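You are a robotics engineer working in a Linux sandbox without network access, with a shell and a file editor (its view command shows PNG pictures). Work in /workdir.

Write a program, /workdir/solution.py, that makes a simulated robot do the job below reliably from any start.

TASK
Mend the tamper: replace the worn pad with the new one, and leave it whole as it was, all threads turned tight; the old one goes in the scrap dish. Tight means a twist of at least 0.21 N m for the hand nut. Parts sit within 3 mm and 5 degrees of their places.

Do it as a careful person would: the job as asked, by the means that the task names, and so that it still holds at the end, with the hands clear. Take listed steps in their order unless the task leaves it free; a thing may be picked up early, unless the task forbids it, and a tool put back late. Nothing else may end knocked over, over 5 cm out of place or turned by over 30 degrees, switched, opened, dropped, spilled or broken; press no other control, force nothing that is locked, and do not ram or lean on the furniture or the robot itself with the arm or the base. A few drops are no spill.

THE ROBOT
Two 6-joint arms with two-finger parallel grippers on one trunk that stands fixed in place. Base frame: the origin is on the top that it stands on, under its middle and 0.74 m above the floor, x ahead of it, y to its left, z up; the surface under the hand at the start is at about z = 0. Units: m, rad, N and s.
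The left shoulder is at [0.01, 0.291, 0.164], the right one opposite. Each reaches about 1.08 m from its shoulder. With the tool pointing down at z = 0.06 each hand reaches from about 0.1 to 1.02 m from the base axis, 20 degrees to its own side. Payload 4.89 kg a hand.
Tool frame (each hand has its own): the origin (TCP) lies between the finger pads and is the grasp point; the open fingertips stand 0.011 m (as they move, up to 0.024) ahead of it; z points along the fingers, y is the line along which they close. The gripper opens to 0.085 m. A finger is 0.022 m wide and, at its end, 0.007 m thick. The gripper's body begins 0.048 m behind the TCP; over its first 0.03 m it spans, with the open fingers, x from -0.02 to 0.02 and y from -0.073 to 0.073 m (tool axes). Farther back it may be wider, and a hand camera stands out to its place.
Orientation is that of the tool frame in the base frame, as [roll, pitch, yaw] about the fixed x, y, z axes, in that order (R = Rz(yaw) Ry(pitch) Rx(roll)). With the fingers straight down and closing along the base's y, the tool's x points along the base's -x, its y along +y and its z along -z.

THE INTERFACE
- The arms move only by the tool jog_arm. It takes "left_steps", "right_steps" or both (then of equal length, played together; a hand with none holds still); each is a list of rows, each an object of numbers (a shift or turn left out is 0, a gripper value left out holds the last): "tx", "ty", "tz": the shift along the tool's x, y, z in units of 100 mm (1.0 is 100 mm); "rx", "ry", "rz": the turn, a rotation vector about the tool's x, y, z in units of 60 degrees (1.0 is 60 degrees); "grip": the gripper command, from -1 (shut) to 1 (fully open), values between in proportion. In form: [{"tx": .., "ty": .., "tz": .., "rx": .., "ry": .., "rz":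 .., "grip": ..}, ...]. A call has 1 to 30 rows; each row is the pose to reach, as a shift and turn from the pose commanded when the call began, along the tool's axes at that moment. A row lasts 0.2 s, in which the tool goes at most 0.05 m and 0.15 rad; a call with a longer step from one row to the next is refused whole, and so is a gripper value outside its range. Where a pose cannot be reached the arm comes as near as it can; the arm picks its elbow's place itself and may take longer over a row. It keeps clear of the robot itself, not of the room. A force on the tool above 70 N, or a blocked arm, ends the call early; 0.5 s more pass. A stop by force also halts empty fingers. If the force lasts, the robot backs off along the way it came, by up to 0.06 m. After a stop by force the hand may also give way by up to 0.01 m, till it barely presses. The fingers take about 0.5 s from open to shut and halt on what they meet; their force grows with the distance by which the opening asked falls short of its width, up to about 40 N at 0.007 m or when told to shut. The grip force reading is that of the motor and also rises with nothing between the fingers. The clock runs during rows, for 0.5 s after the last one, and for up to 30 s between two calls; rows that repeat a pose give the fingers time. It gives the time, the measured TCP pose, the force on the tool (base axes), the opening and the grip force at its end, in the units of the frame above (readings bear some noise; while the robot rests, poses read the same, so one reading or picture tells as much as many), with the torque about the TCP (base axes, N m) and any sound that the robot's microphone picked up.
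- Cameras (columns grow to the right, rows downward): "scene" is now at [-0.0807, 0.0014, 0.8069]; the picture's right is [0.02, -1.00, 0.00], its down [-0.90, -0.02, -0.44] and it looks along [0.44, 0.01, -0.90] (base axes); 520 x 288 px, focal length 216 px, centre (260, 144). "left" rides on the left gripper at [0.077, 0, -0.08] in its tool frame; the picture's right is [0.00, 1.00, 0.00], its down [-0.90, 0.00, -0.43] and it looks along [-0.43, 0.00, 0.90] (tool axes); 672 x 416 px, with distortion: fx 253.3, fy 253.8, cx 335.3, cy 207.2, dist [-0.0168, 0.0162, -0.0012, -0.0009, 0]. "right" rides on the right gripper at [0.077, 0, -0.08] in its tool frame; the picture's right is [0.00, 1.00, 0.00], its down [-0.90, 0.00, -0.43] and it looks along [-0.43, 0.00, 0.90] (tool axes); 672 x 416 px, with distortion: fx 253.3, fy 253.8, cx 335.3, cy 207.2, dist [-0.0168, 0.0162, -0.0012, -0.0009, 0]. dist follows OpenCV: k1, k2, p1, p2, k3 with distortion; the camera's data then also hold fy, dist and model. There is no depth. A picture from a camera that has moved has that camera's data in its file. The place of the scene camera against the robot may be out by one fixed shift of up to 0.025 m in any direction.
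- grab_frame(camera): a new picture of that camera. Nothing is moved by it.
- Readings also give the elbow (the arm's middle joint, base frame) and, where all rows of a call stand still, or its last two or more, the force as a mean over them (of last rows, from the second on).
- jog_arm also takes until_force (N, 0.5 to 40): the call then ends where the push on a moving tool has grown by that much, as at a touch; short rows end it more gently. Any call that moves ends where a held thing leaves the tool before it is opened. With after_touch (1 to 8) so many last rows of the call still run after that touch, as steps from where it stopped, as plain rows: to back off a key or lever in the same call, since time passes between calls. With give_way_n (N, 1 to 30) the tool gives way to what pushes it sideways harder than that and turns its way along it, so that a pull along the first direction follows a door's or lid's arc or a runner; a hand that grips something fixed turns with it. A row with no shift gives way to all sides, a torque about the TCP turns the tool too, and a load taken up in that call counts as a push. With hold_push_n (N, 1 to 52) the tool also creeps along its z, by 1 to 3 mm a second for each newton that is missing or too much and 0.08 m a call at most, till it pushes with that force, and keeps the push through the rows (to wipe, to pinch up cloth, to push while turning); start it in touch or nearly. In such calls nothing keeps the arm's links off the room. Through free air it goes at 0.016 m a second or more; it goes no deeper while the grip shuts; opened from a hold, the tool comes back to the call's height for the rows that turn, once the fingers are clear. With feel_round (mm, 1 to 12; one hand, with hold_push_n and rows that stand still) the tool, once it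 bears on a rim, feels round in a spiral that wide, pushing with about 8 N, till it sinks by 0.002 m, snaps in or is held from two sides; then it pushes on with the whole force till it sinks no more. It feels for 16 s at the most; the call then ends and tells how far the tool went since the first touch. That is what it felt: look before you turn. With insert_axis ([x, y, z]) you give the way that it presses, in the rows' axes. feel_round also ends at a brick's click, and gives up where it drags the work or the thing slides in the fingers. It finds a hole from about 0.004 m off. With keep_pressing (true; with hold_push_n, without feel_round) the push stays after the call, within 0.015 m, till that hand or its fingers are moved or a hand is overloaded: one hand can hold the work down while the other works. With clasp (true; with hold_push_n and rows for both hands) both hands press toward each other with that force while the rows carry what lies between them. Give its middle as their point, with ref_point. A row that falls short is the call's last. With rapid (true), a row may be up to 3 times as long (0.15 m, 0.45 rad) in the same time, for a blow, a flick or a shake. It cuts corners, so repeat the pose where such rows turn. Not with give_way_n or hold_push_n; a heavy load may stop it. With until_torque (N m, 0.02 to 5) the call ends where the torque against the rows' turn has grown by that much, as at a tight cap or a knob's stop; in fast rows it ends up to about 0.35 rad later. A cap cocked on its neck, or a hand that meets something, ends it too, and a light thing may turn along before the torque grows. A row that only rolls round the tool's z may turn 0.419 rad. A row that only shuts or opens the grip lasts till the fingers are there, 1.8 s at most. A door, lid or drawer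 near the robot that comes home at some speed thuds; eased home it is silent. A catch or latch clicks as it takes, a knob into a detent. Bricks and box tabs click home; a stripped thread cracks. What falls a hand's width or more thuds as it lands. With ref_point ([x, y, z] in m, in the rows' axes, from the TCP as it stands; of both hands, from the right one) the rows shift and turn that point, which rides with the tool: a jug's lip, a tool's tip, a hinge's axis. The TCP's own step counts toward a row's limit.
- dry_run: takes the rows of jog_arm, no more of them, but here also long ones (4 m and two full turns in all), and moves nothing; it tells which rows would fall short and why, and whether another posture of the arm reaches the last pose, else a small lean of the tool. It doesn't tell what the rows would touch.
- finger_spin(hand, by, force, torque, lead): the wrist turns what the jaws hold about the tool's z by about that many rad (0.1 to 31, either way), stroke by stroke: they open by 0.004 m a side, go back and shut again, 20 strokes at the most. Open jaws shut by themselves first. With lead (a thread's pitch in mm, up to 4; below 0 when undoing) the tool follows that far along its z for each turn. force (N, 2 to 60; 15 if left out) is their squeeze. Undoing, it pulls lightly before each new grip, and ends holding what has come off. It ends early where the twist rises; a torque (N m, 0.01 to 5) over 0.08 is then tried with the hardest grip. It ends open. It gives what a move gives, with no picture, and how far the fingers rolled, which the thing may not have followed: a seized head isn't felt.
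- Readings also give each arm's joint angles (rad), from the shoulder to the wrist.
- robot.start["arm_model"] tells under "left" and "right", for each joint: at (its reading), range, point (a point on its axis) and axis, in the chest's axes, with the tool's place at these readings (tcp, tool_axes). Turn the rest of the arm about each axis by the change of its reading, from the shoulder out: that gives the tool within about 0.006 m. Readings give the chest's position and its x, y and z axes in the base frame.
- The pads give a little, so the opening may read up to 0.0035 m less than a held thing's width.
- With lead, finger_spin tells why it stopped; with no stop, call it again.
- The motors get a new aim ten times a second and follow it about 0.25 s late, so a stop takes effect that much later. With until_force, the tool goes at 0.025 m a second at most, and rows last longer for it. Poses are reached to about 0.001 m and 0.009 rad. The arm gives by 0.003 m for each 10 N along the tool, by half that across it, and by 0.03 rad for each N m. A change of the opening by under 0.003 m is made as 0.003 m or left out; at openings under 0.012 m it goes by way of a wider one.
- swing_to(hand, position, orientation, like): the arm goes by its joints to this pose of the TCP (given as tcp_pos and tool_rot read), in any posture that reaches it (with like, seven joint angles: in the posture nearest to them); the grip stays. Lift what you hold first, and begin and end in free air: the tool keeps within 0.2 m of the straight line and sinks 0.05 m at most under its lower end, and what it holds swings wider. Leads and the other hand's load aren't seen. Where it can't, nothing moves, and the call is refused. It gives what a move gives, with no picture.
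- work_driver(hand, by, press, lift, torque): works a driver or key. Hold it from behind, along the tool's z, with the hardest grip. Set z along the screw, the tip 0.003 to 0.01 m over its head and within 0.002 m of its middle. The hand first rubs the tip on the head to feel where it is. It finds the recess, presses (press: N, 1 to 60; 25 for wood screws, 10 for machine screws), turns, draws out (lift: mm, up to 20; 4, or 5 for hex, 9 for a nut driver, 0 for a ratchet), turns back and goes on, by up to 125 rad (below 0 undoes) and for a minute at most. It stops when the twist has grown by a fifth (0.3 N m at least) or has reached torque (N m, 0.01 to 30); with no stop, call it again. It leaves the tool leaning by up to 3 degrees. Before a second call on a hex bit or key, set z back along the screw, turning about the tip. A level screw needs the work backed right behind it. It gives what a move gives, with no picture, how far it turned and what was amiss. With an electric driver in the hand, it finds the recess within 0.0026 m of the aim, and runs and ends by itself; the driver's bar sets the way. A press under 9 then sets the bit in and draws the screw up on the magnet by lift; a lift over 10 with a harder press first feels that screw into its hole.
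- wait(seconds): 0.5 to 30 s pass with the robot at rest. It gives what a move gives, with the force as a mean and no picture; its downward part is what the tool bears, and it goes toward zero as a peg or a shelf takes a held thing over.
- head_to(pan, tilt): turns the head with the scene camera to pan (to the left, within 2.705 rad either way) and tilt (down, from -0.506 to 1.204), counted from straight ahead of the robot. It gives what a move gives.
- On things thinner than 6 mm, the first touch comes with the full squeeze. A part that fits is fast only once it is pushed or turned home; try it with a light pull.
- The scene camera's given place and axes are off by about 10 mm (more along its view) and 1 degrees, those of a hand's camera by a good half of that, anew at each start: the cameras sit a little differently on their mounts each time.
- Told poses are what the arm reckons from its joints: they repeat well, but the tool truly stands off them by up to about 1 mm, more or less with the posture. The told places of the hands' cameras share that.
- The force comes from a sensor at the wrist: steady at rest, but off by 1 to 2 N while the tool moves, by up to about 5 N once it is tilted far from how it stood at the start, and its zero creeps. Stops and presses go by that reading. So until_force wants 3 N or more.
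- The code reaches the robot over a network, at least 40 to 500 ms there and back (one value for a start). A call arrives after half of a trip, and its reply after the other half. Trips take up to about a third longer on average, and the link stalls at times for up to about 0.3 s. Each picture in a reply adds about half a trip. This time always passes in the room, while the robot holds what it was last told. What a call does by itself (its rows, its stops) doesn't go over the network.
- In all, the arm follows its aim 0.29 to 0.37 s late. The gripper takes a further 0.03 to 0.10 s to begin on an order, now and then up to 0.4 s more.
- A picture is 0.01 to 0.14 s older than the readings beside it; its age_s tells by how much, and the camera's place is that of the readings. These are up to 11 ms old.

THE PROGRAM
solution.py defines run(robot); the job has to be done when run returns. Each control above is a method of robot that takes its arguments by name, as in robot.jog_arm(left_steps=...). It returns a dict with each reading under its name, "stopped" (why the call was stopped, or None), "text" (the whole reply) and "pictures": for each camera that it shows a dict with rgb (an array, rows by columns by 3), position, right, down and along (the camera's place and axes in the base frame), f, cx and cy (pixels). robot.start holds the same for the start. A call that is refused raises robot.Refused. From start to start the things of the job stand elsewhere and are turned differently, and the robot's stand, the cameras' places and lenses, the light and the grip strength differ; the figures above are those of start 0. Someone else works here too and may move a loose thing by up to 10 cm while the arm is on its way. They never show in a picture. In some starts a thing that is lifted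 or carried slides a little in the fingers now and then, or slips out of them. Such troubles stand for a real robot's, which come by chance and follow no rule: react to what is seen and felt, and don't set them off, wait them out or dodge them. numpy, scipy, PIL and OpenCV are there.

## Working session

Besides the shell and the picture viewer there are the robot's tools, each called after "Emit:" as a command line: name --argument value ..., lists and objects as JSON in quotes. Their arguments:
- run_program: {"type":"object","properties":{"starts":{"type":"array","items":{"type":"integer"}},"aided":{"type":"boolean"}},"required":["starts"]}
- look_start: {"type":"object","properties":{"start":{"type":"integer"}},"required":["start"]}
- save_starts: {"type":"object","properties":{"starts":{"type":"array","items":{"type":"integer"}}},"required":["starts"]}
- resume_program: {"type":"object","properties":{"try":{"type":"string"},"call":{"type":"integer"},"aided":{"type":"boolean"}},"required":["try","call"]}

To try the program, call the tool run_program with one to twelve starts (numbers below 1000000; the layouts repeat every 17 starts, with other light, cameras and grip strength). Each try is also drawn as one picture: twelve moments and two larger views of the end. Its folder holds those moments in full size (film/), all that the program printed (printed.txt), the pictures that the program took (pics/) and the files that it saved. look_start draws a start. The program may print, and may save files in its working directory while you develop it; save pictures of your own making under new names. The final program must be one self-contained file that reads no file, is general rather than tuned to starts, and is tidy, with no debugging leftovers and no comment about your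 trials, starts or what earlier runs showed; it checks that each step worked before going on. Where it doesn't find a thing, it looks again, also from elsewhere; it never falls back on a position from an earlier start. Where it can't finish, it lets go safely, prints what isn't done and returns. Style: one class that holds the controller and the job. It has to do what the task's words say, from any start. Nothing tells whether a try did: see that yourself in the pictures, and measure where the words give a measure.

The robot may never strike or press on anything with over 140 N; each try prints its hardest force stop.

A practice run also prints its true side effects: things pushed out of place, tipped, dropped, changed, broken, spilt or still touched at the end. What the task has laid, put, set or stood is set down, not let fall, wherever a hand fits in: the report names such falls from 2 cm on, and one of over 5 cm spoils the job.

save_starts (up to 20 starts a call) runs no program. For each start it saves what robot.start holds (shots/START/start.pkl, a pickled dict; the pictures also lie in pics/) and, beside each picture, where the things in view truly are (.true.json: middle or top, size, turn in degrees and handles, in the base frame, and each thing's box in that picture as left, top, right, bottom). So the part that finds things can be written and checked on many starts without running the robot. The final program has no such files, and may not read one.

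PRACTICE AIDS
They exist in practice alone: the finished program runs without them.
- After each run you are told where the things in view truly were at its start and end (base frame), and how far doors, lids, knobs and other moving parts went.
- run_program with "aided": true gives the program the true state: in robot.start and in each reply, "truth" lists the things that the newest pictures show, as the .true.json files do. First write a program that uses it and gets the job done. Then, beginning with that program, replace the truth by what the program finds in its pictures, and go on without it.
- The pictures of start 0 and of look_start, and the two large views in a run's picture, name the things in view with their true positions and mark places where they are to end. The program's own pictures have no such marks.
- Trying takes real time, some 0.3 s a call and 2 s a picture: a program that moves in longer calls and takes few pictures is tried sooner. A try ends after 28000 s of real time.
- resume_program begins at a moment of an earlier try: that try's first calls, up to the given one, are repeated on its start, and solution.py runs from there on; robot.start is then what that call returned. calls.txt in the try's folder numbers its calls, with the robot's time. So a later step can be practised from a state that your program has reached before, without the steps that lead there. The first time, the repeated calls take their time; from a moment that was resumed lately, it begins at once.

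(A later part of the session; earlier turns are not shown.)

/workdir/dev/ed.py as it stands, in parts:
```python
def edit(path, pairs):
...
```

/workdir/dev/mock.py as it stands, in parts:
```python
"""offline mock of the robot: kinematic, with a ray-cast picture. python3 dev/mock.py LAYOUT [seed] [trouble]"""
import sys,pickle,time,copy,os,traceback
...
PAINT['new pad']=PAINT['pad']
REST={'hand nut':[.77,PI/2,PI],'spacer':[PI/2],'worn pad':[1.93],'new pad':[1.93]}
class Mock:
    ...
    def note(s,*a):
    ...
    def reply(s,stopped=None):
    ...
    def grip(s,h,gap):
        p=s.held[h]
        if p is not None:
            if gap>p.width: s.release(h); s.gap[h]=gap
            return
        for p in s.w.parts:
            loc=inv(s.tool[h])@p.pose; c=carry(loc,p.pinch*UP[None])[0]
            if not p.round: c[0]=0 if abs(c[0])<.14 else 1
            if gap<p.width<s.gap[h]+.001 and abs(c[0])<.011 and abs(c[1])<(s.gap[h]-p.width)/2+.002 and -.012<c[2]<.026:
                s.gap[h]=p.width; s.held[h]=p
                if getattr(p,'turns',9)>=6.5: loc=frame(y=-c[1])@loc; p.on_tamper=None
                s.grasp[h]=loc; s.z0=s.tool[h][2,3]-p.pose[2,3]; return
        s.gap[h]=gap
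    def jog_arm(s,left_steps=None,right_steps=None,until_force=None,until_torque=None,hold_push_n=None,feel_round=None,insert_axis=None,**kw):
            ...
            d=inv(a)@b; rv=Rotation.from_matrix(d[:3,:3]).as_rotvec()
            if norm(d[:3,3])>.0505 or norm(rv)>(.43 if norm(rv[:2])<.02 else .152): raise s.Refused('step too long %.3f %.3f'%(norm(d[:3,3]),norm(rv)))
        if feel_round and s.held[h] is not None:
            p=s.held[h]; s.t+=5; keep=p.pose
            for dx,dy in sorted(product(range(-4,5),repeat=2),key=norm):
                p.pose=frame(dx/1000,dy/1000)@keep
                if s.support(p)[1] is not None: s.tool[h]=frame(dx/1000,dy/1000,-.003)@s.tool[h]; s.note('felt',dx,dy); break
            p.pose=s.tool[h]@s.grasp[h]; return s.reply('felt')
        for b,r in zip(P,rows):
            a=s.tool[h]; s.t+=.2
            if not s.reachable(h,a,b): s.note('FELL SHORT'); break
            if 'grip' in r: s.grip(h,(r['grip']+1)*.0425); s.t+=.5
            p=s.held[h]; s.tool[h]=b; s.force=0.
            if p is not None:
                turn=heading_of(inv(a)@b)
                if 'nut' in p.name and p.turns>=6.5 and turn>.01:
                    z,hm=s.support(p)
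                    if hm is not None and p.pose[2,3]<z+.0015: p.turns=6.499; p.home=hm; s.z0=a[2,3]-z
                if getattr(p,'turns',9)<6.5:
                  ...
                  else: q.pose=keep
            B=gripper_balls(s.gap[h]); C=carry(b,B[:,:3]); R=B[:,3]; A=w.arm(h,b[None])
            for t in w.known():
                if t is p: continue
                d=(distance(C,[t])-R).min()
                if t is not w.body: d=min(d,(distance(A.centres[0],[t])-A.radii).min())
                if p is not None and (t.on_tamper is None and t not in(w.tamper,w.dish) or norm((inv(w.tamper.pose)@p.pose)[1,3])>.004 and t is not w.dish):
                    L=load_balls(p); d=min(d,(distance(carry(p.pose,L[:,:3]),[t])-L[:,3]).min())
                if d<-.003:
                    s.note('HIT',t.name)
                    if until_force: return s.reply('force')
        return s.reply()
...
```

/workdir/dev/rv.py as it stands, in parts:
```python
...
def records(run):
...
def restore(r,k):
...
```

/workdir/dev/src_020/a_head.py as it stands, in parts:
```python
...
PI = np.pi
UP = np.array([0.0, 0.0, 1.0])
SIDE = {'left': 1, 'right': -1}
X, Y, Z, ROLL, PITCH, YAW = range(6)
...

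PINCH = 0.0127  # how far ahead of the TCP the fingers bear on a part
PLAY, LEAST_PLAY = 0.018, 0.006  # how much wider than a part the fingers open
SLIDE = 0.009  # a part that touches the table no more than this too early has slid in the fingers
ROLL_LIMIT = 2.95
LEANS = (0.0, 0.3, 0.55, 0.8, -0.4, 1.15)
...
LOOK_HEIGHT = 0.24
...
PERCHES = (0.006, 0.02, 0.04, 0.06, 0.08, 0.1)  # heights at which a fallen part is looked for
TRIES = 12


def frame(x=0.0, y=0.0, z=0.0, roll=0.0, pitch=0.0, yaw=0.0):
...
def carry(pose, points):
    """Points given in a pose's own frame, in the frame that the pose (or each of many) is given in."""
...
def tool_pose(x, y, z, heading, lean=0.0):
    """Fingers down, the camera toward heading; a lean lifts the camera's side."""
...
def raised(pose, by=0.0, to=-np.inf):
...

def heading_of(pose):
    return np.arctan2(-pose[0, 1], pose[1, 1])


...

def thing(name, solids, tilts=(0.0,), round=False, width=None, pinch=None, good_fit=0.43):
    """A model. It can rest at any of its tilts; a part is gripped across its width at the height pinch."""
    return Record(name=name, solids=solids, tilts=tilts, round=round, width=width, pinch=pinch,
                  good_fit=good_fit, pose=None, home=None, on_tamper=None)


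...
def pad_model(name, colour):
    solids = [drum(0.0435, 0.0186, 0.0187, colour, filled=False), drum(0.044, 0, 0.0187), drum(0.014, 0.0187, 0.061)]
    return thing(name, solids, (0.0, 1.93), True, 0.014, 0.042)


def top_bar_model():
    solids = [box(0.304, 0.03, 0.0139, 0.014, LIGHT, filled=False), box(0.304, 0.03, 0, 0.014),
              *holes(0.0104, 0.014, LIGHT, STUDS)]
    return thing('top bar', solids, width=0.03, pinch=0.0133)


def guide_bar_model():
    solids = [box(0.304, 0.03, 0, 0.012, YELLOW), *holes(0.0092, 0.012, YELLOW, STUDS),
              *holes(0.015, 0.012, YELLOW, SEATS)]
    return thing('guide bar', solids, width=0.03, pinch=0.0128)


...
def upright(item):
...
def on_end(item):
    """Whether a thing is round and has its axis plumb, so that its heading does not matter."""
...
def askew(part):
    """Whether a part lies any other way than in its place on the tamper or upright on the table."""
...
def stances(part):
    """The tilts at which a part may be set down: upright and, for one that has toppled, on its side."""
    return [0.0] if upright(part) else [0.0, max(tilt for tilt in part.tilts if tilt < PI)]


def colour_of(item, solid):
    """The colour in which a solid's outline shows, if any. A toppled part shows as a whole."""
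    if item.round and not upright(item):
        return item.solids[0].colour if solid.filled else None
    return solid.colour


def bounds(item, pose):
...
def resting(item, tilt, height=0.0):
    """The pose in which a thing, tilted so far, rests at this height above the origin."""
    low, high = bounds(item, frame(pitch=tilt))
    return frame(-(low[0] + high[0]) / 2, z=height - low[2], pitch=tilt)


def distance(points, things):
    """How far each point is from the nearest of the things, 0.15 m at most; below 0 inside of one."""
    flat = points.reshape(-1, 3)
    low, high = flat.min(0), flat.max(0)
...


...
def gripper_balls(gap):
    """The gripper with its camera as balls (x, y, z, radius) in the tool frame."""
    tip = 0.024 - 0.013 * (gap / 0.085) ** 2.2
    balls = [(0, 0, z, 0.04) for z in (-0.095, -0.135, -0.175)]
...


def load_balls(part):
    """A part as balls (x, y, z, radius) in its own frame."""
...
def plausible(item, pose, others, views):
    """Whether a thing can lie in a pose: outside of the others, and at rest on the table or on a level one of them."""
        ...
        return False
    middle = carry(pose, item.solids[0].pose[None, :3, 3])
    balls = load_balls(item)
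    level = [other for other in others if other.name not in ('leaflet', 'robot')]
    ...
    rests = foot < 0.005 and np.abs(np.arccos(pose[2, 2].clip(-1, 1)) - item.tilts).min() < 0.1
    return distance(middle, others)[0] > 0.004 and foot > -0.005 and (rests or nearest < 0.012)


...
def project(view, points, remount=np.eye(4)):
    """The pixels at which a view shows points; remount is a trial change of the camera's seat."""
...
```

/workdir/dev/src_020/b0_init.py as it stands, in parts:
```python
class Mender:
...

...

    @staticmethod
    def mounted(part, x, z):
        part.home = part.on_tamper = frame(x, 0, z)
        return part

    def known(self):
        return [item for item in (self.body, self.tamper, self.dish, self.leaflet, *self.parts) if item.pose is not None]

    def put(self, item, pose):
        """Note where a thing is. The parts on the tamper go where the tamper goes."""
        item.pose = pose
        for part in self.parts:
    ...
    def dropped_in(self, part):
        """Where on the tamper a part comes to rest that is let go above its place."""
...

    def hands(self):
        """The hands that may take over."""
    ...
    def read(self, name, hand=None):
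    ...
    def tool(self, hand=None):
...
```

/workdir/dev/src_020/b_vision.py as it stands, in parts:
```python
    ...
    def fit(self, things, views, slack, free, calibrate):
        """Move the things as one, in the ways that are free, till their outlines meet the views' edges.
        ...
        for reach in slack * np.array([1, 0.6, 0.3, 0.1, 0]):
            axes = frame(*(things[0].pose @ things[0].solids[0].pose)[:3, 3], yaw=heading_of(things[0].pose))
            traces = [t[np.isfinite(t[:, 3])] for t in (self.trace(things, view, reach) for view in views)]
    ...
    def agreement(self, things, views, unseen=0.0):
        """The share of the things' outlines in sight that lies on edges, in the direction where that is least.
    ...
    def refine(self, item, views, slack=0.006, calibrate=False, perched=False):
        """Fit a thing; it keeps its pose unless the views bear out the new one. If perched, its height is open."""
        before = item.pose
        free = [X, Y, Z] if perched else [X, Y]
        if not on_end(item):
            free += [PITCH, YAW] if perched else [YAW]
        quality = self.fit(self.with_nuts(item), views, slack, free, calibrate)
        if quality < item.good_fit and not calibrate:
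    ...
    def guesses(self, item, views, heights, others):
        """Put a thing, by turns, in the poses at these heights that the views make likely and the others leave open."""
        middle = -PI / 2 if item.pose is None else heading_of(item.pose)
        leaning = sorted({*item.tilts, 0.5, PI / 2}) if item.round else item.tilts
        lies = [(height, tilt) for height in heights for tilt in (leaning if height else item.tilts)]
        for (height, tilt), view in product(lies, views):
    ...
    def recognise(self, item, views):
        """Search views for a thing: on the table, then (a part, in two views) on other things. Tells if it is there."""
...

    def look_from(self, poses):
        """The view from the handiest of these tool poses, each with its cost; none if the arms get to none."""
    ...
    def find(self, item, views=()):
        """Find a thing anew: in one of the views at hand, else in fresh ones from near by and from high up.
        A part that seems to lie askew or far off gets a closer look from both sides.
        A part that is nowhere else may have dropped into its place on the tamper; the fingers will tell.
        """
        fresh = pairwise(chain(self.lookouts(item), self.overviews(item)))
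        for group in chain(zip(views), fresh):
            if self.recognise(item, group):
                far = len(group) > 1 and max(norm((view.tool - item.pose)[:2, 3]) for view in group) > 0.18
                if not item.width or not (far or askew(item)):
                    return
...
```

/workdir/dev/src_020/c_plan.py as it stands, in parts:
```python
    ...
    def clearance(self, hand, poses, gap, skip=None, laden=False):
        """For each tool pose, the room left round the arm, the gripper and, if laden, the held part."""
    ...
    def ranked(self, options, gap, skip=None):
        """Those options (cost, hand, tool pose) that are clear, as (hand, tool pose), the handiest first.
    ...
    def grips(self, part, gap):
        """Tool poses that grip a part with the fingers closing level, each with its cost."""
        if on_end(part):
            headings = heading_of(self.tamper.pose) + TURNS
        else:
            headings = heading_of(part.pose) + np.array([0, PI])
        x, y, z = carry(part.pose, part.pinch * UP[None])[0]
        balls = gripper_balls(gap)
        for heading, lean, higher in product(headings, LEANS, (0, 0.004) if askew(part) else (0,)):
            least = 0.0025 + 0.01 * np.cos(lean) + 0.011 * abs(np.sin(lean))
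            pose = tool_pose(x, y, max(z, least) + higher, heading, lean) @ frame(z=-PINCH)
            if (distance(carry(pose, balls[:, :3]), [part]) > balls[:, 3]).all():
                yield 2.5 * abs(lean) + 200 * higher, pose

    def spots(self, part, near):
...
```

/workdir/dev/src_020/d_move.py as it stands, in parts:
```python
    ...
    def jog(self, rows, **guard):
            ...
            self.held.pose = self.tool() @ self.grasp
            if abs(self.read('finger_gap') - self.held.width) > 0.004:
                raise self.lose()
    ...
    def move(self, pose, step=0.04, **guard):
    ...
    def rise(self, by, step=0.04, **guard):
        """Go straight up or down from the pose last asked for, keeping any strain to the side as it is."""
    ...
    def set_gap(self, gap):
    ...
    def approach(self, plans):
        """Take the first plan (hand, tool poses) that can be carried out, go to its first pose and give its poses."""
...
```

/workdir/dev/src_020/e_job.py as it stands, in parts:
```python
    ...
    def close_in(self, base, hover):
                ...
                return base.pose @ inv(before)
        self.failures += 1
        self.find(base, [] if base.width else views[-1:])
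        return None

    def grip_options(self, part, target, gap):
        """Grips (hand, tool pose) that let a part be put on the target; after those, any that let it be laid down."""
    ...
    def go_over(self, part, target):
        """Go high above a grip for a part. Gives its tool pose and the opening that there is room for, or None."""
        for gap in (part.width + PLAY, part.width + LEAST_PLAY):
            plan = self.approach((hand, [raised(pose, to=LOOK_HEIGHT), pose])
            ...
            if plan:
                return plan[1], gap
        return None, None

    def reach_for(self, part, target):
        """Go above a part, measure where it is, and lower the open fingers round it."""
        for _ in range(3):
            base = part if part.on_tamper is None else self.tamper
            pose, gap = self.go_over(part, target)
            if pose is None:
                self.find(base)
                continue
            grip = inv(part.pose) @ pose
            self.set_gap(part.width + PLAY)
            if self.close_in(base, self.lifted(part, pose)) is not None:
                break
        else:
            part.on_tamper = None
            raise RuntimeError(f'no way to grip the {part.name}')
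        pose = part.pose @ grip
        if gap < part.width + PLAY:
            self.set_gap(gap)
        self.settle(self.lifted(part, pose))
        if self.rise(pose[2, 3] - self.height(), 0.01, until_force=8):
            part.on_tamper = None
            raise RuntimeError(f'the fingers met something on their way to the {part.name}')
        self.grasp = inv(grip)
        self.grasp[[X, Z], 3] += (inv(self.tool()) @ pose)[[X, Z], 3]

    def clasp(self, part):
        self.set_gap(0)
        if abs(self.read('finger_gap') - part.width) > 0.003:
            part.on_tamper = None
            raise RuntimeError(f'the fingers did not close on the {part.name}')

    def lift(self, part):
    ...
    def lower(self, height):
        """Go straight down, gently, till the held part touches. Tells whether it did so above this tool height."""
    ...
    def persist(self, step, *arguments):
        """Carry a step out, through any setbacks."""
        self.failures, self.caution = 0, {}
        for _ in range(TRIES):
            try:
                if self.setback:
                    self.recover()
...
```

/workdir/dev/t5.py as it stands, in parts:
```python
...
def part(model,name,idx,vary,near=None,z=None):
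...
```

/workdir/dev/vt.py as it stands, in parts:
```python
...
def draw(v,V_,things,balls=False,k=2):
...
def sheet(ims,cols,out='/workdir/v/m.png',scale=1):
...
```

```bash
cd /workdir; python3 - <<'E'
exec(open('dev/ed.py').read())
edit('src/a_head.py',[
("""PINCH = 0.0127  # how far ahead of the TCP the fingers bear on a part
""","""PINCH = 0.0127  # how far ahead of the TCP the fingers bear on a part
FINGERTIP = 0.024  # how far ahead of it they end when shut
"""),
("TRIES = 12\n","TRIES, PATIENCE = 12, 1500  # how often and for how long a step is tried\n"),
("""def heading_of(pose):
    return np.arctan2(-pose[0, 1], pose[1, 1])
""","""def heading_of(pose):
    return np.arctan2(-pose[0, 1], pose[1, 1]) if abs(pose[2, 1]) < 0.7 else np.arctan2(pose[1, 0], pose[0, 0])
"""),
("""def thing(name, solids, tilts=(0.0,), round=False, width=None, pinch=None, good_fit=0.43):
    \"\"\"A model. It can rest at any of its tilts; a part is gripped across its width at the height pinch.\"\"\"
    return Record(name=name, solids=solids, tilts=tilts, round=round, width=width, pinch=pinch,
                  good_fit=good_fit, pose=None, home=None, on_tamper=None)
""","""def thing(name, solids, tilts=(0.0,), round=False, width=None, pinch=None, rim=None, good_fit=0.43):
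    \"\"\"A model. It can rest at any of its tilts.

    A part is gripped across its width at the height pinch; a toppled disc also by its faces, at the point rim.
    \"\"\"
    return Record(name=name, solids=solids, tilts=tilts, round=round, width=width, pinch=pinch, rim=rim,
                  good_fit=good_fit, pose=None, home=None, on_tamper=None, misses=0)
"""),
("return thing(name, solids, (0.0, 1.93), True, 0.014, 0.042)","return thing(name, solids, (0.0, PI / 2, 1.93), True, 0.014, 0.042, (-0.018, 0, 0.0093))"),
("return thing('top bar', solids, width=0.03, pinch=0.0133)","return thing('top bar', solids, (0.0, PI / 2), False, 0.03, 0.0133)"),
("return thing('guide bar', solids, width=0.03, pinch=0.0128)","return thing('guide bar', solids, (0.0, PI / 2), False, 0.03, 0.0128)"),
("""    return [0.0] if upright(part) else [0.0, max(tilt for tilt in part.tilts if tilt < PI)]
""","""    return [0.0] if upright(part) or not part.round else [0.0, max(tilt for tilt in part.tilts if tilt < PI)]
"""),
("""    if item.round and not upright(item):
        return item.solids[0].colour""","""    if not upright(item):
        return item.solids[0].colour"""),
("""    low, high = bounds(item, frame(pitch=tilt))
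    return frame(-(low[0] + high[0]) / 2, z=height - low[2], pitch=tilt)
""","""    pose = frame(pitch=tilt) if item.round else frame(roll=tilt)
    low, high = bounds(item, pose)
    return frame(*-(low + high)[:2] / 2, height - low[Z]) @ pose
"""),
("""def distance(points, things):""","""def middle_of(item, pose):
    return (pose @ item.solids[0].pose)[:3, 3]


def distance(points, things):"""),
("tip = 0.024 - 0.013 * (gap / 0.085) ** 2.2","tip = FINGERTIP - 0.013 * (gap / 0.085) ** 2.2"),
("""    middle = carry(pose, item.solids[0].pose[None, :3, 3])
""",""),
("return distance(middle, others)[0] > 0.004 and","return distance(middle_of(item, pose), others) > 0.004 and"),
])
edit('src/b0_init.py',[
("""    def hands(self):""","""    @staticmethod
    def miss(part, how):
        \"\"\"Note that the fingers did not get hold of a part, which may thus be anywhere.\"\"\"
        part.on_tamper = None
        part.misses += 1
        return RuntimeError(how)

    def holding(self, part):
        return -0.0035 < self.read('finger_gap') - part.width < (0.004 if upright(part) else 0.007)

    def hands(self):"""),
])
edit('src/b_vision.py',[
("axes = frame(*(things[0].pose @ things[0].solids[0].pose)[:3, 3], yaw=heading_of(things[0].pose))","axes = frame(*middle_of(things[0], things[0].pose), yaw=heading_of(things[0].pose))"),
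("""        free = [X, Y, Z] if perched else [X, Y]
        if not on_end(item):
            free += [PITCH, YAW] if perched else [YAW]
""","""        free = [X, Y] if on_end(item) else [X, Y, YAW]
        if perched:
            free += [Z] if on_end(item) else [Z, PITCH] if item.round else [Z, PITCH, ROLL]
"""),
("""        leaning = sorted({*item.tilts, 0.5, PI / 2}) if item.round else item.tilts
""","""        leaning = sorted({*item.tilts, 0.5}) if item.round else [0.0]
"""),
("""        for group in chain(zip(views), fresh):
            if self.recognise(item, group):""","""        for group in chain(zip(views), fresh):
            if item.home is not None and self.seen_in_place(item, group):
                break
            if self.recognise(item, group):"""),
("""    def look_from(self, poses):""","""    def seen_in_place(self, part, views):
        \"\"\"Whether the views show that a part has dropped into its place on the tamper.\"\"\"
        last, part.pose = part.pose, self.tamper.pose @ self.dropped_in(part)
        quality = self.agreement([part], views)
        part.pose = last
        return quality > 0.58

    def look_from(self, poses):"""),
("""        A part that is nowhere else may have dropped into its place on the tamper; the fingers will tell.""",
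 """        A part that is nowhere to be seen may have dropped into its place on the tamper; the fingers will tell."""),
])
edit('src/c_plan.py',[
("""        \"\"\"Tool poses that grip a part with the fingers closing level, each with its cost.\"\"\"
        if on_end(part):
            headings = heading_of(self.tamper.pose) + TURNS
        else:
            headings = heading_of(part.pose) + np.array([0, PI])
        x, y, z = carry(part.pose, part.pinch * UP[None])[0]
        balls = gripper_balls(gap)
        for heading, lean, higher in product(headings, LEANS, (0, 0.004) if askew(part) else (0,)):
            least = 0.0025 + 0.01 * np.cos(lean) + 0.011 * abs(np.sin(lean))
            pose = tool_pose(x, y, max(z, least) + higher, heading, lean) @ frame(z=-PINCH)
            if (distance(carry(pose, balls[:, :3]), [part]) > balls[:, 3]).all():
                yield 2.5 * abs(lean) + 200 * higher, pose
""","""        \"\"\"Tool poses that grip a part with the fingers closing level, each with its cost. A bar on edge has none.\"\"\"
        if on_end(part):
            holds = [(0, part.pinch * UP, heading_of(self.tamper.pose) + turn) for turn in TURNS]
        elif abs(part.pose[2, 1]) < 0.3:
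            holds = [(0, part.pinch * UP, heading_of(part.pose) + turn) for turn in (0, PI)]
            holds += [(2, part.rim, heading_of(part.pose) + turn) for turn in (-PI / 2, PI / 2) if part.rim]
        else:
            holds = []
        balls = gripper_balls(gap)
        for (cost, point, heading), lean, higher in product(holds, LEANS, (0, 0.004) if askew(part) else (0,)):
            x, y, z = carry(part.pose, np.array([point]))[0]
            least = 0.0025 + 0.01 * np.cos(lean) + 0.011 * abs(np.sin(lean))
            pose = tool_pose(x, y, max(z, least) + higher, heading, lean) @ frame(z=-PINCH)
            if (distance(carry(pose, balls[:, :3]), [part]) > balls[:, 3]).all():
                yield cost + 2.5 * abs(lean) + 200 * higher, pose
"""),
])
edit('src/d_move.py',[
("if abs(self.read('finger_gap') - self.held.width) > 0.004:","if not self.holding(self.held):"),
])
edit('src/e_job.py',[
("""        \"\"\"Go high above a grip for a part. Gives its tool pose and the opening that there is room for, or None.\"\"\"
""","""        \"\"\"Go high above a grip for a part. Gives its tool pose, or None.\"\"\"
"""),
("""                return plan[1], gap
        return None, None
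""","""                return plan[1]
        return None

    def drag_aside(self, part):
        \"\"\"Press the shut fingertips on a part and drag it toward open table. Small parts in its way go along.\"\"\"
        part.misses = 0
        balls = load_balls(part)
        small = [item for item in self.known() if item.round and item.on_tamper is None and item is not part]
        large = [item for item in self.known() if not (item.round and item.on_tamper is None or item is part)]
        shifts = [length * frame(yaw=turn)[:3, X] for length in (0.025, 0.045) for turn in TURNS]
        ways = carry(part.pose, balls[:, :3]) + np.linspace(0, shifts, 5)[1:, :, None]
        best = (distance(ways, large) - balls[:, 3]).min(2).sum(0).argmax()
        shift = frame(*shifts[best])
        poses = [(lean, tool_pose(*middle_of(part, part.pose), turn, lean) @ frame(z=-FINGERTIP))
                 for turn in TURNS for lean in LEANS[:3]]
        options = [(2.5 * lean, hand, pose) for lean, pose in poses for hand in SIDE
                   if self.clearance(hand, [shift @ pose], 0, part)[0] > 0.001]
        plan = self.approach((hand, [raised(pose, to=LOOK_HEIGHT), pose, shift @ pose])
                             for hand, pose in self.ranked(options, 0, part))
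        if plan is None:
            return
        self.set_gap(0)
        self.move(raised(plan[1], to=bounds(part, part.pose)[1][Z] + FINGERTIP + 0.015))
        if self.lower(plan[1][Z, 3] - 0.006):
            self.move(shift @ self.tool(), 0.004, hold_push_n=10)
        self.rise(0.06)
        moved = [part] + [item for item in small if (distance(ways[:, best], [item]) < balls[:, 3] + 0.005).any()]
        for item in moved:
            item.pose = shift @ item.pose
        for item in moved:
            self.find(item)
"""),
("""        \"\"\"Go above a part, measure where it is, and lower the open fingers round it.\"\"\"
        for _ in range(3):
            base = part if part.on_tamper is None else self.tamper
            pose, gap = self.go_over(part, target)
            if pose is None:
                self.find(base)
""","""        \"\"\"Go above a part, measure where it is, and lower the open fingers round it.

        A fallen part that they keep missing is dragged to where they have more room.
        \"\"\"
        for _ in range(3):
            if part.misses > 1 and part.on_tamper is None and bounds(part, part.pose)[0][Z] < 0.03:
                self.drag_aside(part)
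            base = part if part.on_tamper is None else self.tamper
            pose = self.go_over(part, target)
            if pose is None:
                part.misses += 1
                self.find(base)
"""),
("""            part.on_tamper = None
            raise RuntimeError(f'no way to grip the {part.name}')
        pose = part.pose @ grip
        if gap < part.width + PLAY:
            self.set_gap(gap)
""","""            raise self.miss(part, f'no way to grip the {part.name}')
        pose = part.pose @ grip
        wide, narrow = (self.clearance(self.hand, [pose], part.width + play, part)[0] for play in (PLAY, LEAST_PLAY))
        if wide < min(narrow - 0.001, 0.003):
            self.set_gap(part.width + (LEAST_PLAY + 0.005 * (abs((inv(grip))[1, 2]) > 0.5)))
"""),
("""            part.on_tamper = None
            raise RuntimeError(f'the fingers met something on their way to the {part.name}')
""","""            raise self.miss(part, f'the fingers met something on their way to the {part.name}')
"""),
("""        if abs(self.read('finger_gap') - part.width) > 0.003:
            part.on_tamper = None
            raise RuntimeError(f'the fingers did not close on the {part.name}')
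""","""        if not self.holding(part):
            raise self.miss(part, f'the fingers did not close on the {part.name}')
        part.misses = 0
"""),
("""        self.failures, self.caution = 0, {}
        for _ in range(TRIES):
""","""        self.failures, self.caution = 0, {}
        end = self.reading['time_s'] + PATIENCE
        for _ in range(TRIES):
"""),
("""                self.failures += 1
        raise RuntimeError(self.setback)
""","""                self.failures += 1
            if self.reading['time_s'] > end:
                break
        raise RuntimeError(self.setback)
"""),
])
E
grep -n "0.005 \* (abs" src/e_job.py
```

```text
103:            self.set_gap(part.width + (LEAST_PLAY + 0.005 * (abs((inv(grip))[1, 2]) > 0.5)))
```

```bash
cd /workdir; python3 - <<'E'
exec(open('dev/ed.py').read())
edit('src/e_job.py',[
("""        wide, narrow = (self.clearance(self.hand, [pose], part.width + play, part)[0] for play in (PLAY, LEAST_PLAY))
        if wide < min(narrow - 0.001, 0.003):
            self.set_gap(part.width + (LEAST_PLAY + 0.005 * (abs((inv(grip))[1, 2]) > 0.5)))
""","""        gaps = part.width + np.linspace(PLAY, LEAST_PLAY, 3)
        gap = max(gaps, key=lambda gap: min(self.clearance(self.hand, [pose], gap)[0], 0.003))
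        if gap < gaps[0]:
            self.set_gap(gap)
"""),
])
edit('dev/mock.py',[
("REST={'hand nut':[.77,PI/2,PI],'spacer':[PI/2],'worn pad':[1.93],'new pad':[1.93]}","REST={'hand nut':[.77,PI/2,PI],'spacer':[PI/2],'worn pad':[PI/2,1.93],'new pad':[PI/2,1.93]}"),
("""        for b,r in zip(P,rows):
            a=s.tool[h]; s.t+=.2
""","""        if hold_push_n and s.held[h] is None:
            tip=(s.tool[h]@frame(z=.024))[:3,3]; q=min(w.parts,key=lambda q:distance(tip,[q])); d=(P[-1]-s.tool[h])[:2,3]
            s.note('dragged',q.name,np.round(d,3)); q.pose=frame(*d)@q.pose; s.tool[h]=P[-1]
            if not q.round: q.pose=frame(*q.pose[:2,3],yaw=heading_of(q.pose))
            return s.reply()
        for b,r in zip(P,rows):
            a=s.tool[h]; s.t+=.2
"""),
("""            if not p.round: c[0]=0 if abs(c[0])<.14 else 1
""","""            if not p.round: c[0]=0 if abs(c[0])<.14 and abs(p.pose[2,1])<.5 else 1
            if p.rim and abs(loc[1,2])>.8:
                c=carry(loc,np.array([[0,0,.0093]]))[0]
                if gap<.0187<s.gap[h] and abs(c[0])<.015 and abs(c[1])<(s.gap[h]-.0187)/2+.004 and .01<c[2]<.043:
                    s.gap[h]=.0185; s.held[h]=p; s.grasp[h]=frame(y=-c[1])@loc; s.note('by the rim'); return
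                continue
"""),
("""                if d<-.003:
                    s.note('HIT',t.name)
""","""                if d<-.003:
                    s.note('HIT' if s.gap[h] else 'touch',t.name)
"""),
])
E
cat > dev/t27.py <<'E'
"""recognition on logged pairs with the current source: RUN:a,b:name ..."""
exec(open('/workdir/dev/rv.py').read())
ims=[]
for arg in sys.argv[1:]:
    run,pairs,name=arg.split(':'); k=int(run.split('start')[1]); R=list(records(run))
    for pair in pairs.split(';'):
        a,b=map(int,pair.split(',')); _,v1=restore(R[a],k); m,v2=restore(R[b],k); views=[v1,v2]
        p=[p for p in m.parts if p.name==name and p.on_tamper is None][0]; t0=time.time()
        ok=m.recognise(p,views)
        print(run,pair,ok,np.round(carry(p.pose,np.mean(bounds(p,np.eye(4)),0)[None])[0],4),'h%.0f t%.0f'%(np.degrees(heading_of(p.pose)),np.degrees(np.arccos(p.pose[2,2]))),'q%.2f'%m.agreement([p],views),'%.0fs'%(time.time()-t0),[(t['centre'],t['tilt']) for t in R[b]['truth'] or [] if t.get('tilt',0)>3],flush=True)
E
python3 dev/t27.py "020_start85:80,81;81,82:worn pad" "020_start94:63,64;64,65:worn pad" "020_start90:73,74;74,75:new pad" "020_start84:32,33;33,34;36,37:top bar" "020_start92:35,36:guide bar"
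```

```text
020_start85 80,81 True [ 0.353 -0.163  0.022] h-12 t90 q0.81 6s []
020_start85 81,82 True [ 0.353  -0.1633  0.022 ] h-11 t90 q0.74 23s []
020_start94 63,64 False [ 0.2686 -0.1263  0.0305] h-28 t0 q0.00 43s [([0.24, -0.161, 0.022], 90)]
020_start94 64,65 True [0.1149 0.1283 0.0305] h-0 t0 q0.53 64s [([0.24, -0.161, 0.022], 90)]
020_start90 73,74 False [0.3297 0.0736 0.0305] h-36 t0 q0.00 71s []
020_start90 74,75 False [0.3297 0.0736 0.0305] h-36 t0 q0.00 90s []
020_start84 32,33 False [0.2544 0.1529 0.007 ] h-85 t0 q0.05 14s [([0.278, 0.117, 0.014], 30)]
020_start84 33,34 False [0.2544 0.1529 0.007 ] h-85 t0 q0.04 14s [([0.278, 0.117, 0.014], 30)]
020_start84 36,37 True [0.2787 0.1174 0.0124] h-85 t32 q0.87 5s [([0.278, 0.117, 0.014], 30)]
020_start92 35,36 True [ 0.3316 -0.0017  0.006 ] h-128 t0 q0.83 4s [([0.331, -0.003, 0.006], 180)]
```

```bash
cd /workdir; python3 dev/views.py 020_start94:63,64,65 020_start84:32,33,34 3
```

```text
(no output)
```

View /workdir/v/pm.png

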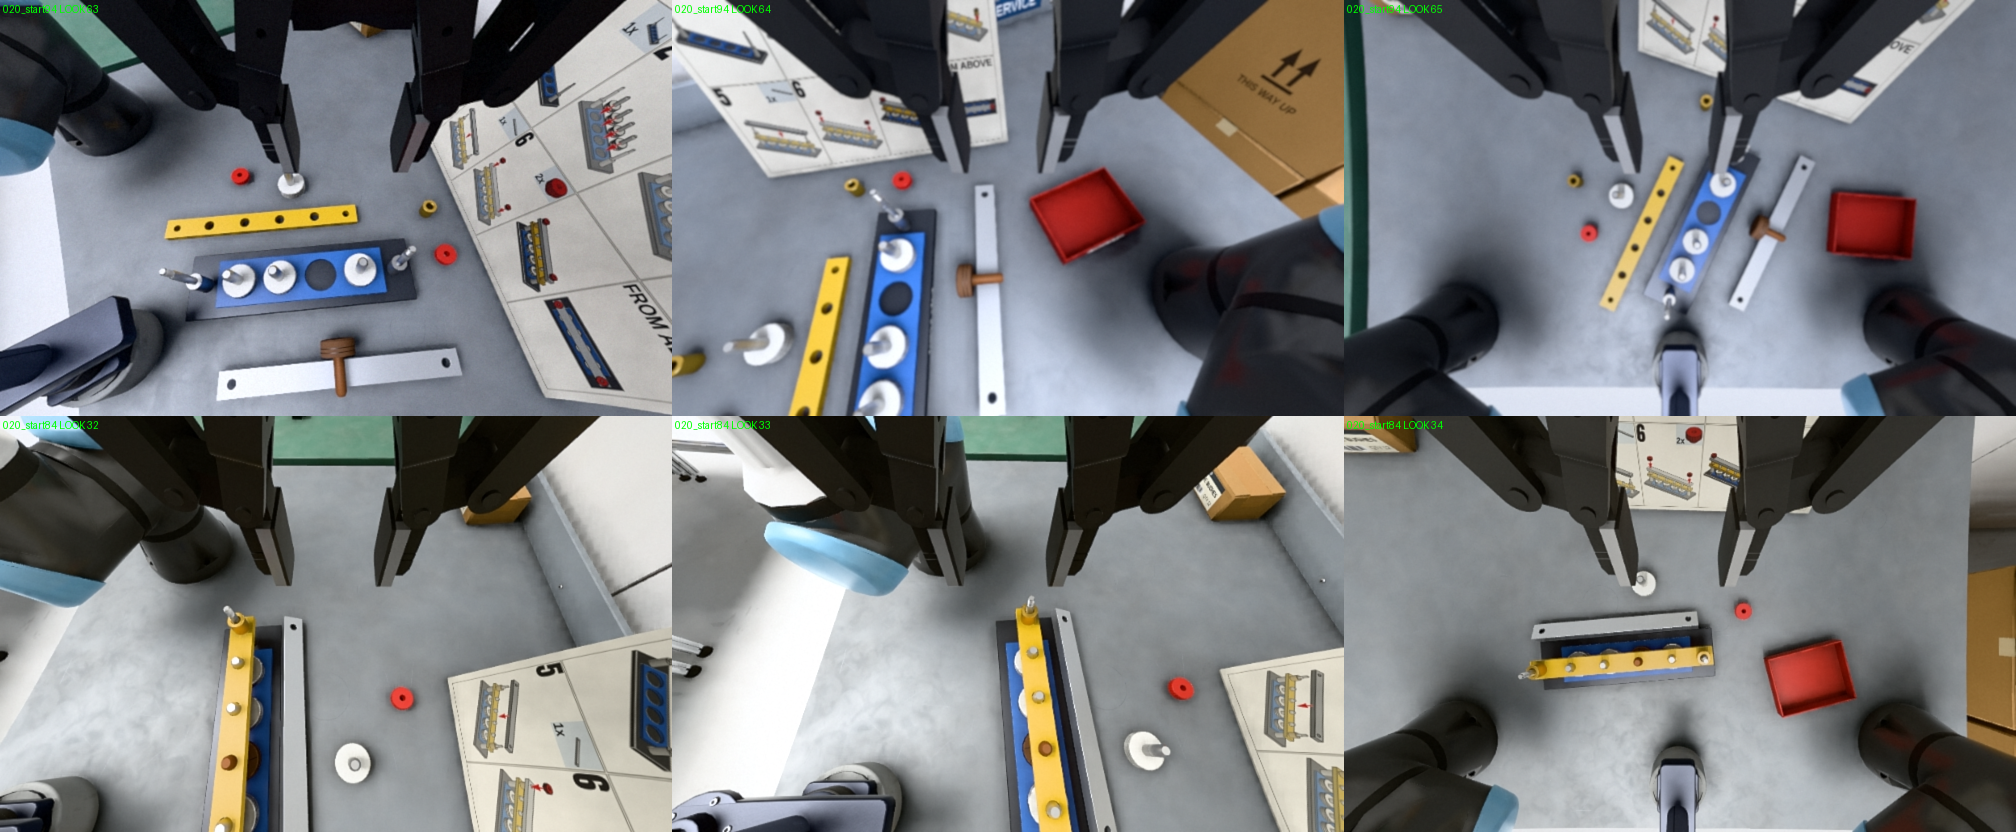

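```bash
cd /workdir; cat > dev/t28.py <<'E'
"""guesses near a given place: RUN a,b name x,y"""
exec(open('/workdir/dev/rv.py').read())
run,pair,name,xy=sys.argv[1:5]; k=int(run.split('start')[1]); R=list(records(run)); xy=np.array(list(map(float,xy.split(','))))
a,b=map(int,pair.split(',')); _,v1=restore(R[a],k); m,v2=restore(R[b],k); views=[v1,v2]
p=[p for p in m.parts if p.name==name and p.on_tamper is None][0]
others=[o for o in m.known() if o is not p]
def mid(P): return carry(P,np.mean(bounds(p,np.eye(4)),0)[None])[0]
def d(P): return '%s h%.0f t%.0f'%(np.round(mid(P),3),np.degrees(heading_of(P)),np.degrees(np.arccos(P[2,2])))
p.good_fit=0; n=0
for h in m.guesses(p,views,(0.0,0.006),others):
    g=p.pose; n+=1
    if norm(mid(g)[:2]-xy)>.04: continue
    q=m.refine(p,views,.012,False,h>0)
    print(n,h,d(g),'->',d(p.pose),round(q,2),plausible(p,p.pose,others,views))
print(n)
E
python3 dev/t28.py 020_start94 63,64 "worn pad" 0.24,-0.161 | sort -k1,1n | awk '{print}' | head -60; python3 dev/t28.py 020_start84 32,33 "top bar" 0.278,0.117
```

```text
3 0.0 [ 0.248 -0.152  0.03 ] h-0 t0 -> [ 0.248 -0.145  0.03 ] h-0 t0 0.12 True
10 0.0 [ 0.224 -0.172  0.03 ] h-0 t0 -> [ 0.219 -0.168  0.03 ] h-0 t0 0.07 False
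12 0.0 [ 0.248 -0.144  0.03 ] h-0 t0 -> [ 0.246 -0.15   0.03 ] h-0 t0 0.26 True
17 0.0 [ 0.228 -0.168  0.03 ] h-0 t0 -> [ 0.219 -0.17   0.03 ] h-0 t0 0.04 False
18 0.0 [ 0.24  -0.164  0.022] h-180 t90 -> [ 0.231 -0.153  0.022] h166 t90 0.08 True
19 0.0 [ 0.24  -0.164  0.022] h-120 t90 -> [ 0.24  -0.163  0.022] h-114 t90 0.52 True
20 0.0 [ 0.24  -0.164  0.022] h-60 t90 -> [ 0.24  -0.163  0.022] h-71 t90 0.09 True
31 0.0 [ 0.24  -0.16   0.022] h-180 t90 -> [ 0.234 -0.154  0.022] h165 t90 0.11 True
32 0.0 [ 0.24  -0.16   0.022] h-120 t90 -> [ 0.24  -0.163  0.022] h-114 t90 0.53 True
33 0.0 [ 0.24  -0.16   0.022] h-60 t90 -> [ 0.241 -0.164  0.022] h-66 t90 0.1 True
58 0.0 [ 0.237 -0.16   0.017] h-180 t111 -> [ 0.233 -0.146  0.017] h149 t111 0.16 True
59 0.0 [ 0.239 -0.162  0.017] h-120 t111 -> [ 0.24  -0.162  0.017] h-116 t111 0.3 True
60 0.0 [ 0.241 -0.162  0.017] h-60 t111 -> [ 0.237 -0.164  0.017] h-77 t111 0.11 True
75 0.0 [ 0.237 -0.16   0.017] h-180 t111 -> [ 0.233 -0.146  0.017] h149 t111 0.16 True
76 0.0 [ 0.239 -0.162  0.017] h-120 t111 -> [ 0.24  -0.162  0.017] h-116 t111 0.3 True
77 0.0 [ 0.241 -0.162  0.017] h-60 t111 -> [ 0.237 -0.164  0.017] h-77 t111 0.11 True
100 0.006 [ 0.248 -0.152  0.036] h-0 t0 -> [ 0.245 -0.15   0.033] h-0 t0 0.27 True
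105 0.006 [ 0.224 -0.172  0.036] h-0 t0 -> [ 0.219 -0.169  0.032] h-0 t0 0.04 False
106 0.006 [ 0.248 -0.144  0.036] h-0 t0 -> [ 0.247 -0.146  0.024] h-0 t0 0.14 False
111 0.006 [ 0.244 -0.176  0.036] h-0 t0 -> [ 0.248 -0.183  0.047] h-0 t0 0.03 True
112 0.006 [ 0.247 -0.15   0.043] h60 t29 -> [ 0.251 -0.137  0.035] h70 t40 0.21 True
113 0.006 [ 0.241 -0.15   0.043] h120 t29 -> [ 0.243 -0.147  0.032] h125 t20 0.29 True
114 0.006 [ 0.237 -0.156  0.043] h-180 t29 -> [ 0.244 -0.15   0.039] h114 t4 0.28 True
115 0.006 [ 0.241 -0.162  0.043] h-120 t29 -> [ 0.239 -0.163  0.015] h-119 t49 0.39 False
116 0.006 [ 0.247 -0.162  0.043] h-60 t29 -> [ 0.254 -0.161  0.047] h-37 t41 0.2 True
117 0.006 [ 0.251 -0.156  0.043] h-0 t29 -> [ 0.243 -0.151  0.038] h-7 t5 0.27 True
154 0.006 [ 0.239 -0.15   0.043] h60 t29 -> [ 0.228 -0.154  0.025] h60 t51 0.2 False
155 0.006 [ 0.233 -0.15   0.043] h120 t29 -> [ 0.237 -0.148  0.05 ] h137 t26 0.21 True
156 0.006 [ 0.229 -0.156  0.043] h-180 t29 -> [ 0.243 -0.15   0.038] h135 t7 0.34 True
157 0.006 [ 0.233 -0.162  0.043] h-120 t29 -> [ 0.239 -0.163  0.015] h-119 t49 0.39 False
158 0.006 [ 0.239 -0.162  0.043] h-60 t29 -> [ 0.239 -0.162  0.03 ] h-119 t39 0.25 False
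159 0.006 [ 0.243 -0.156  0.043] h-0 t29 -> [ 0.247 -0.15   0.003] h12 t38 0.26 False
160 0.006 [ 0.24  -0.16   0.028] h60 t90 -> [ 0.243 -0.157  0.013] h30 t90 0.19 False
161 0.006 [ 0.24  -0.16   0.028] h-180 t90 -> [ 0.231 -0.152  0.027] h165 t81 0.12 True
162 0.006 [ 0.24  -0.16   0.028] h-120 t90 -> [ 0.24  -0.163  0.016] h-114 t88 0.61 False
163 0.006 [ 0.24  -0.16   0.028] h-60 t90 -> [ 0.243 -0.167  0.023] h-67 t101 0.06 True
170 0.006 [ 0.24  -0.16   0.028] h60 t90 -> [ 0.243 -0.157  0.013] h30 t90 0.19 False
171 0.006 [ 0.24  -0.16   0.028] h-180 t90 -> [ 0.231 -0.152  0.027] h165 t81 0.12 True
172 0.006 [ 0.24  -0.16   0.028] h-120 t90 -> [ 0.24  -0.163  0.016] h-114 t88 0.61 False
173 0.006 [ 0.24  -0.16   0.028] h-60 t90 -> [ 0.243 -0.167  0.023] h-67 t101 0.06 True
194 0.006 [ 0.241 -0.158  0.023] h60 t111 -> [ 0.242 -0.157  0.017] h28 t99 0.22 True
195 0.006 [ 0.237 -0.16   0.023] h-180 t111 -> [ 0.23  -0.151  0.038] h165 t108 0.14 True
196 0.006 [ 0.239 -0.162  0.023] h-120 t111 -> [ 0.24  -0.163  0.016] h-114 t88 0.6 False
197 0.006 [ 0.241 -0.162  0.023] h-60 t111 -> [ 0.237 -0.164  0.018] h-76 t109 0.18 True
207 0.006 [ 0.241 -0.158  0.023] h60 t111 -> [ 0.242 -0.157  0.017] h28 t99 0.22 True
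208 0.006 [ 0.237 -0.16   0.023] h-180 t111 -> [ 0.23  -0.151  0.038] h165 t108 0.14 True
209 0.006 [ 0.239 -0.162  0.023] h-120 t111 -> [ 0.24  -0.163  0.016] h-114 t88 0.6 False
210 0.006 [ 0.241 -0.162  0.023] h-60 t111 -> [ 0.237 -0.164  0.018] h-76 t109 0.18 True
211 0.006 [ 0.243 -0.16   0.023] h-0 t111 -> [ 0.241 -0.157  0.024] h27 t103 0.21 True
230
1 0.0 [0.276 0.124 0.007] h-85 t0 -> [0.279 0.12  0.007] h-85 t0 0.5 True
2 0.0 [0.276 0.156 0.007] h-85 t0 -> [0.277 0.143 0.007] h-85 t0 0.13 True
3 0.0 [0.28  0.092 0.007] h-85 t0 -> [0.281 0.099 0.007] h-85 t0 0.18 True
6 0.0 [0.28  0.124 0.007] h-85 t0 -> [0.279 0.12  0.007] h-85 t0 0.5 True
13 0.0 [0.28  0.128 0.015] h-85 t90 -> [0.283 0.113 0.015] h-85 t90 0.5 True
14 0.0 [0.28  0.128 0.015] h-85 t90 -> [0.283 0.113 0.015] h-85 t90 0.5 True
16 0.0 [0.284 0.096 0.015] h-85 t90 -> [0.284 0.092 0.015] h-85 t90 0.5 True
19 0.006 [0.28  0.116 0.013] h-85 t0 -> [0.28  0.123 0.003] h-85 t7 0.44 False
20 0.006 [0.276 0.152 0.013] h-85 t0 -> [0.279 0.137 0.003] h-85 t8 0.09 False
24 0.006 [0.276 0.116 0.013] h-85 t0 -> [0.28  0.123 0.003] h-85 t7 0.44 False
27
```

```bash
cd /workdir; cat > dev/t29.py <<'E'
exec(open('/workdir/dev/rv.py').read())
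ims=[]
def crop(m,v,things,p,r=45,k=5):
    im=draw(v,m,things,k=k)[::-1,::-1]; c=(project(v,p[None])[0]*k).astype(int)
    return im[max(c[1]-r*k,0):c[1]+r*k,max(c[0]-r*k,0):c[0]+r*k]
for run,a,b,name,x,y,h in (('020_start94',63,64,'worn pad',.24,-.161,-114),('020_start90',73,74,'new pad',None,None,None)):
    k=int(run.split('start')[1]); R=list(records(run)); _,v1=restore(R[a],k); m,v2=restore(R[b],k); views=[v1,v2]
    p=[p for p in m.parts if p.name==name and p.on_tamper is None][0]; p.good_fit=0
    if x is None:
        best=(0,None)
        for x,y,h in product(np.arange(.22,.28,.01),np.arange(.11,.17,.01),(150,170,190)):
            p.pose=frame(x,y,yaw=np.radians(h))@resting(p,PI/2); q=m.agreement([p],views); q=m.fit([p],views,.008,[X,Y,YAW],False)
            if q>best[0]: best=(q,p.pose)
        p.pose=best[1]
    else:
        p.pose=frame(x,y,yaw=np.radians(h))@resting(p,PI/2)
    print(m.refine(p,views,.006),p.pose[:3,3],np.degrees(heading_of(p.pose)),[m.agreement([p],[v]) for v in views])
    ims+=[crop(m,v,[p],p.pose[:3,3]) for v in views]
sheet(ims,4)
E
python3 dev/t29.py
```

```text
0.5180722891566265 [ 0.25276098 -0.1352317   0.022     ] -114.26853891170258 [np.float64(0.5499999999999999), np.float64(0.4666666666666665)]
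0.5647058823529412 [0.26974416 0.10340728 0.022     ] 177.3904227039939 [np.float64(0.5227272727272726), np.float64(0.5813953488372093)]
```

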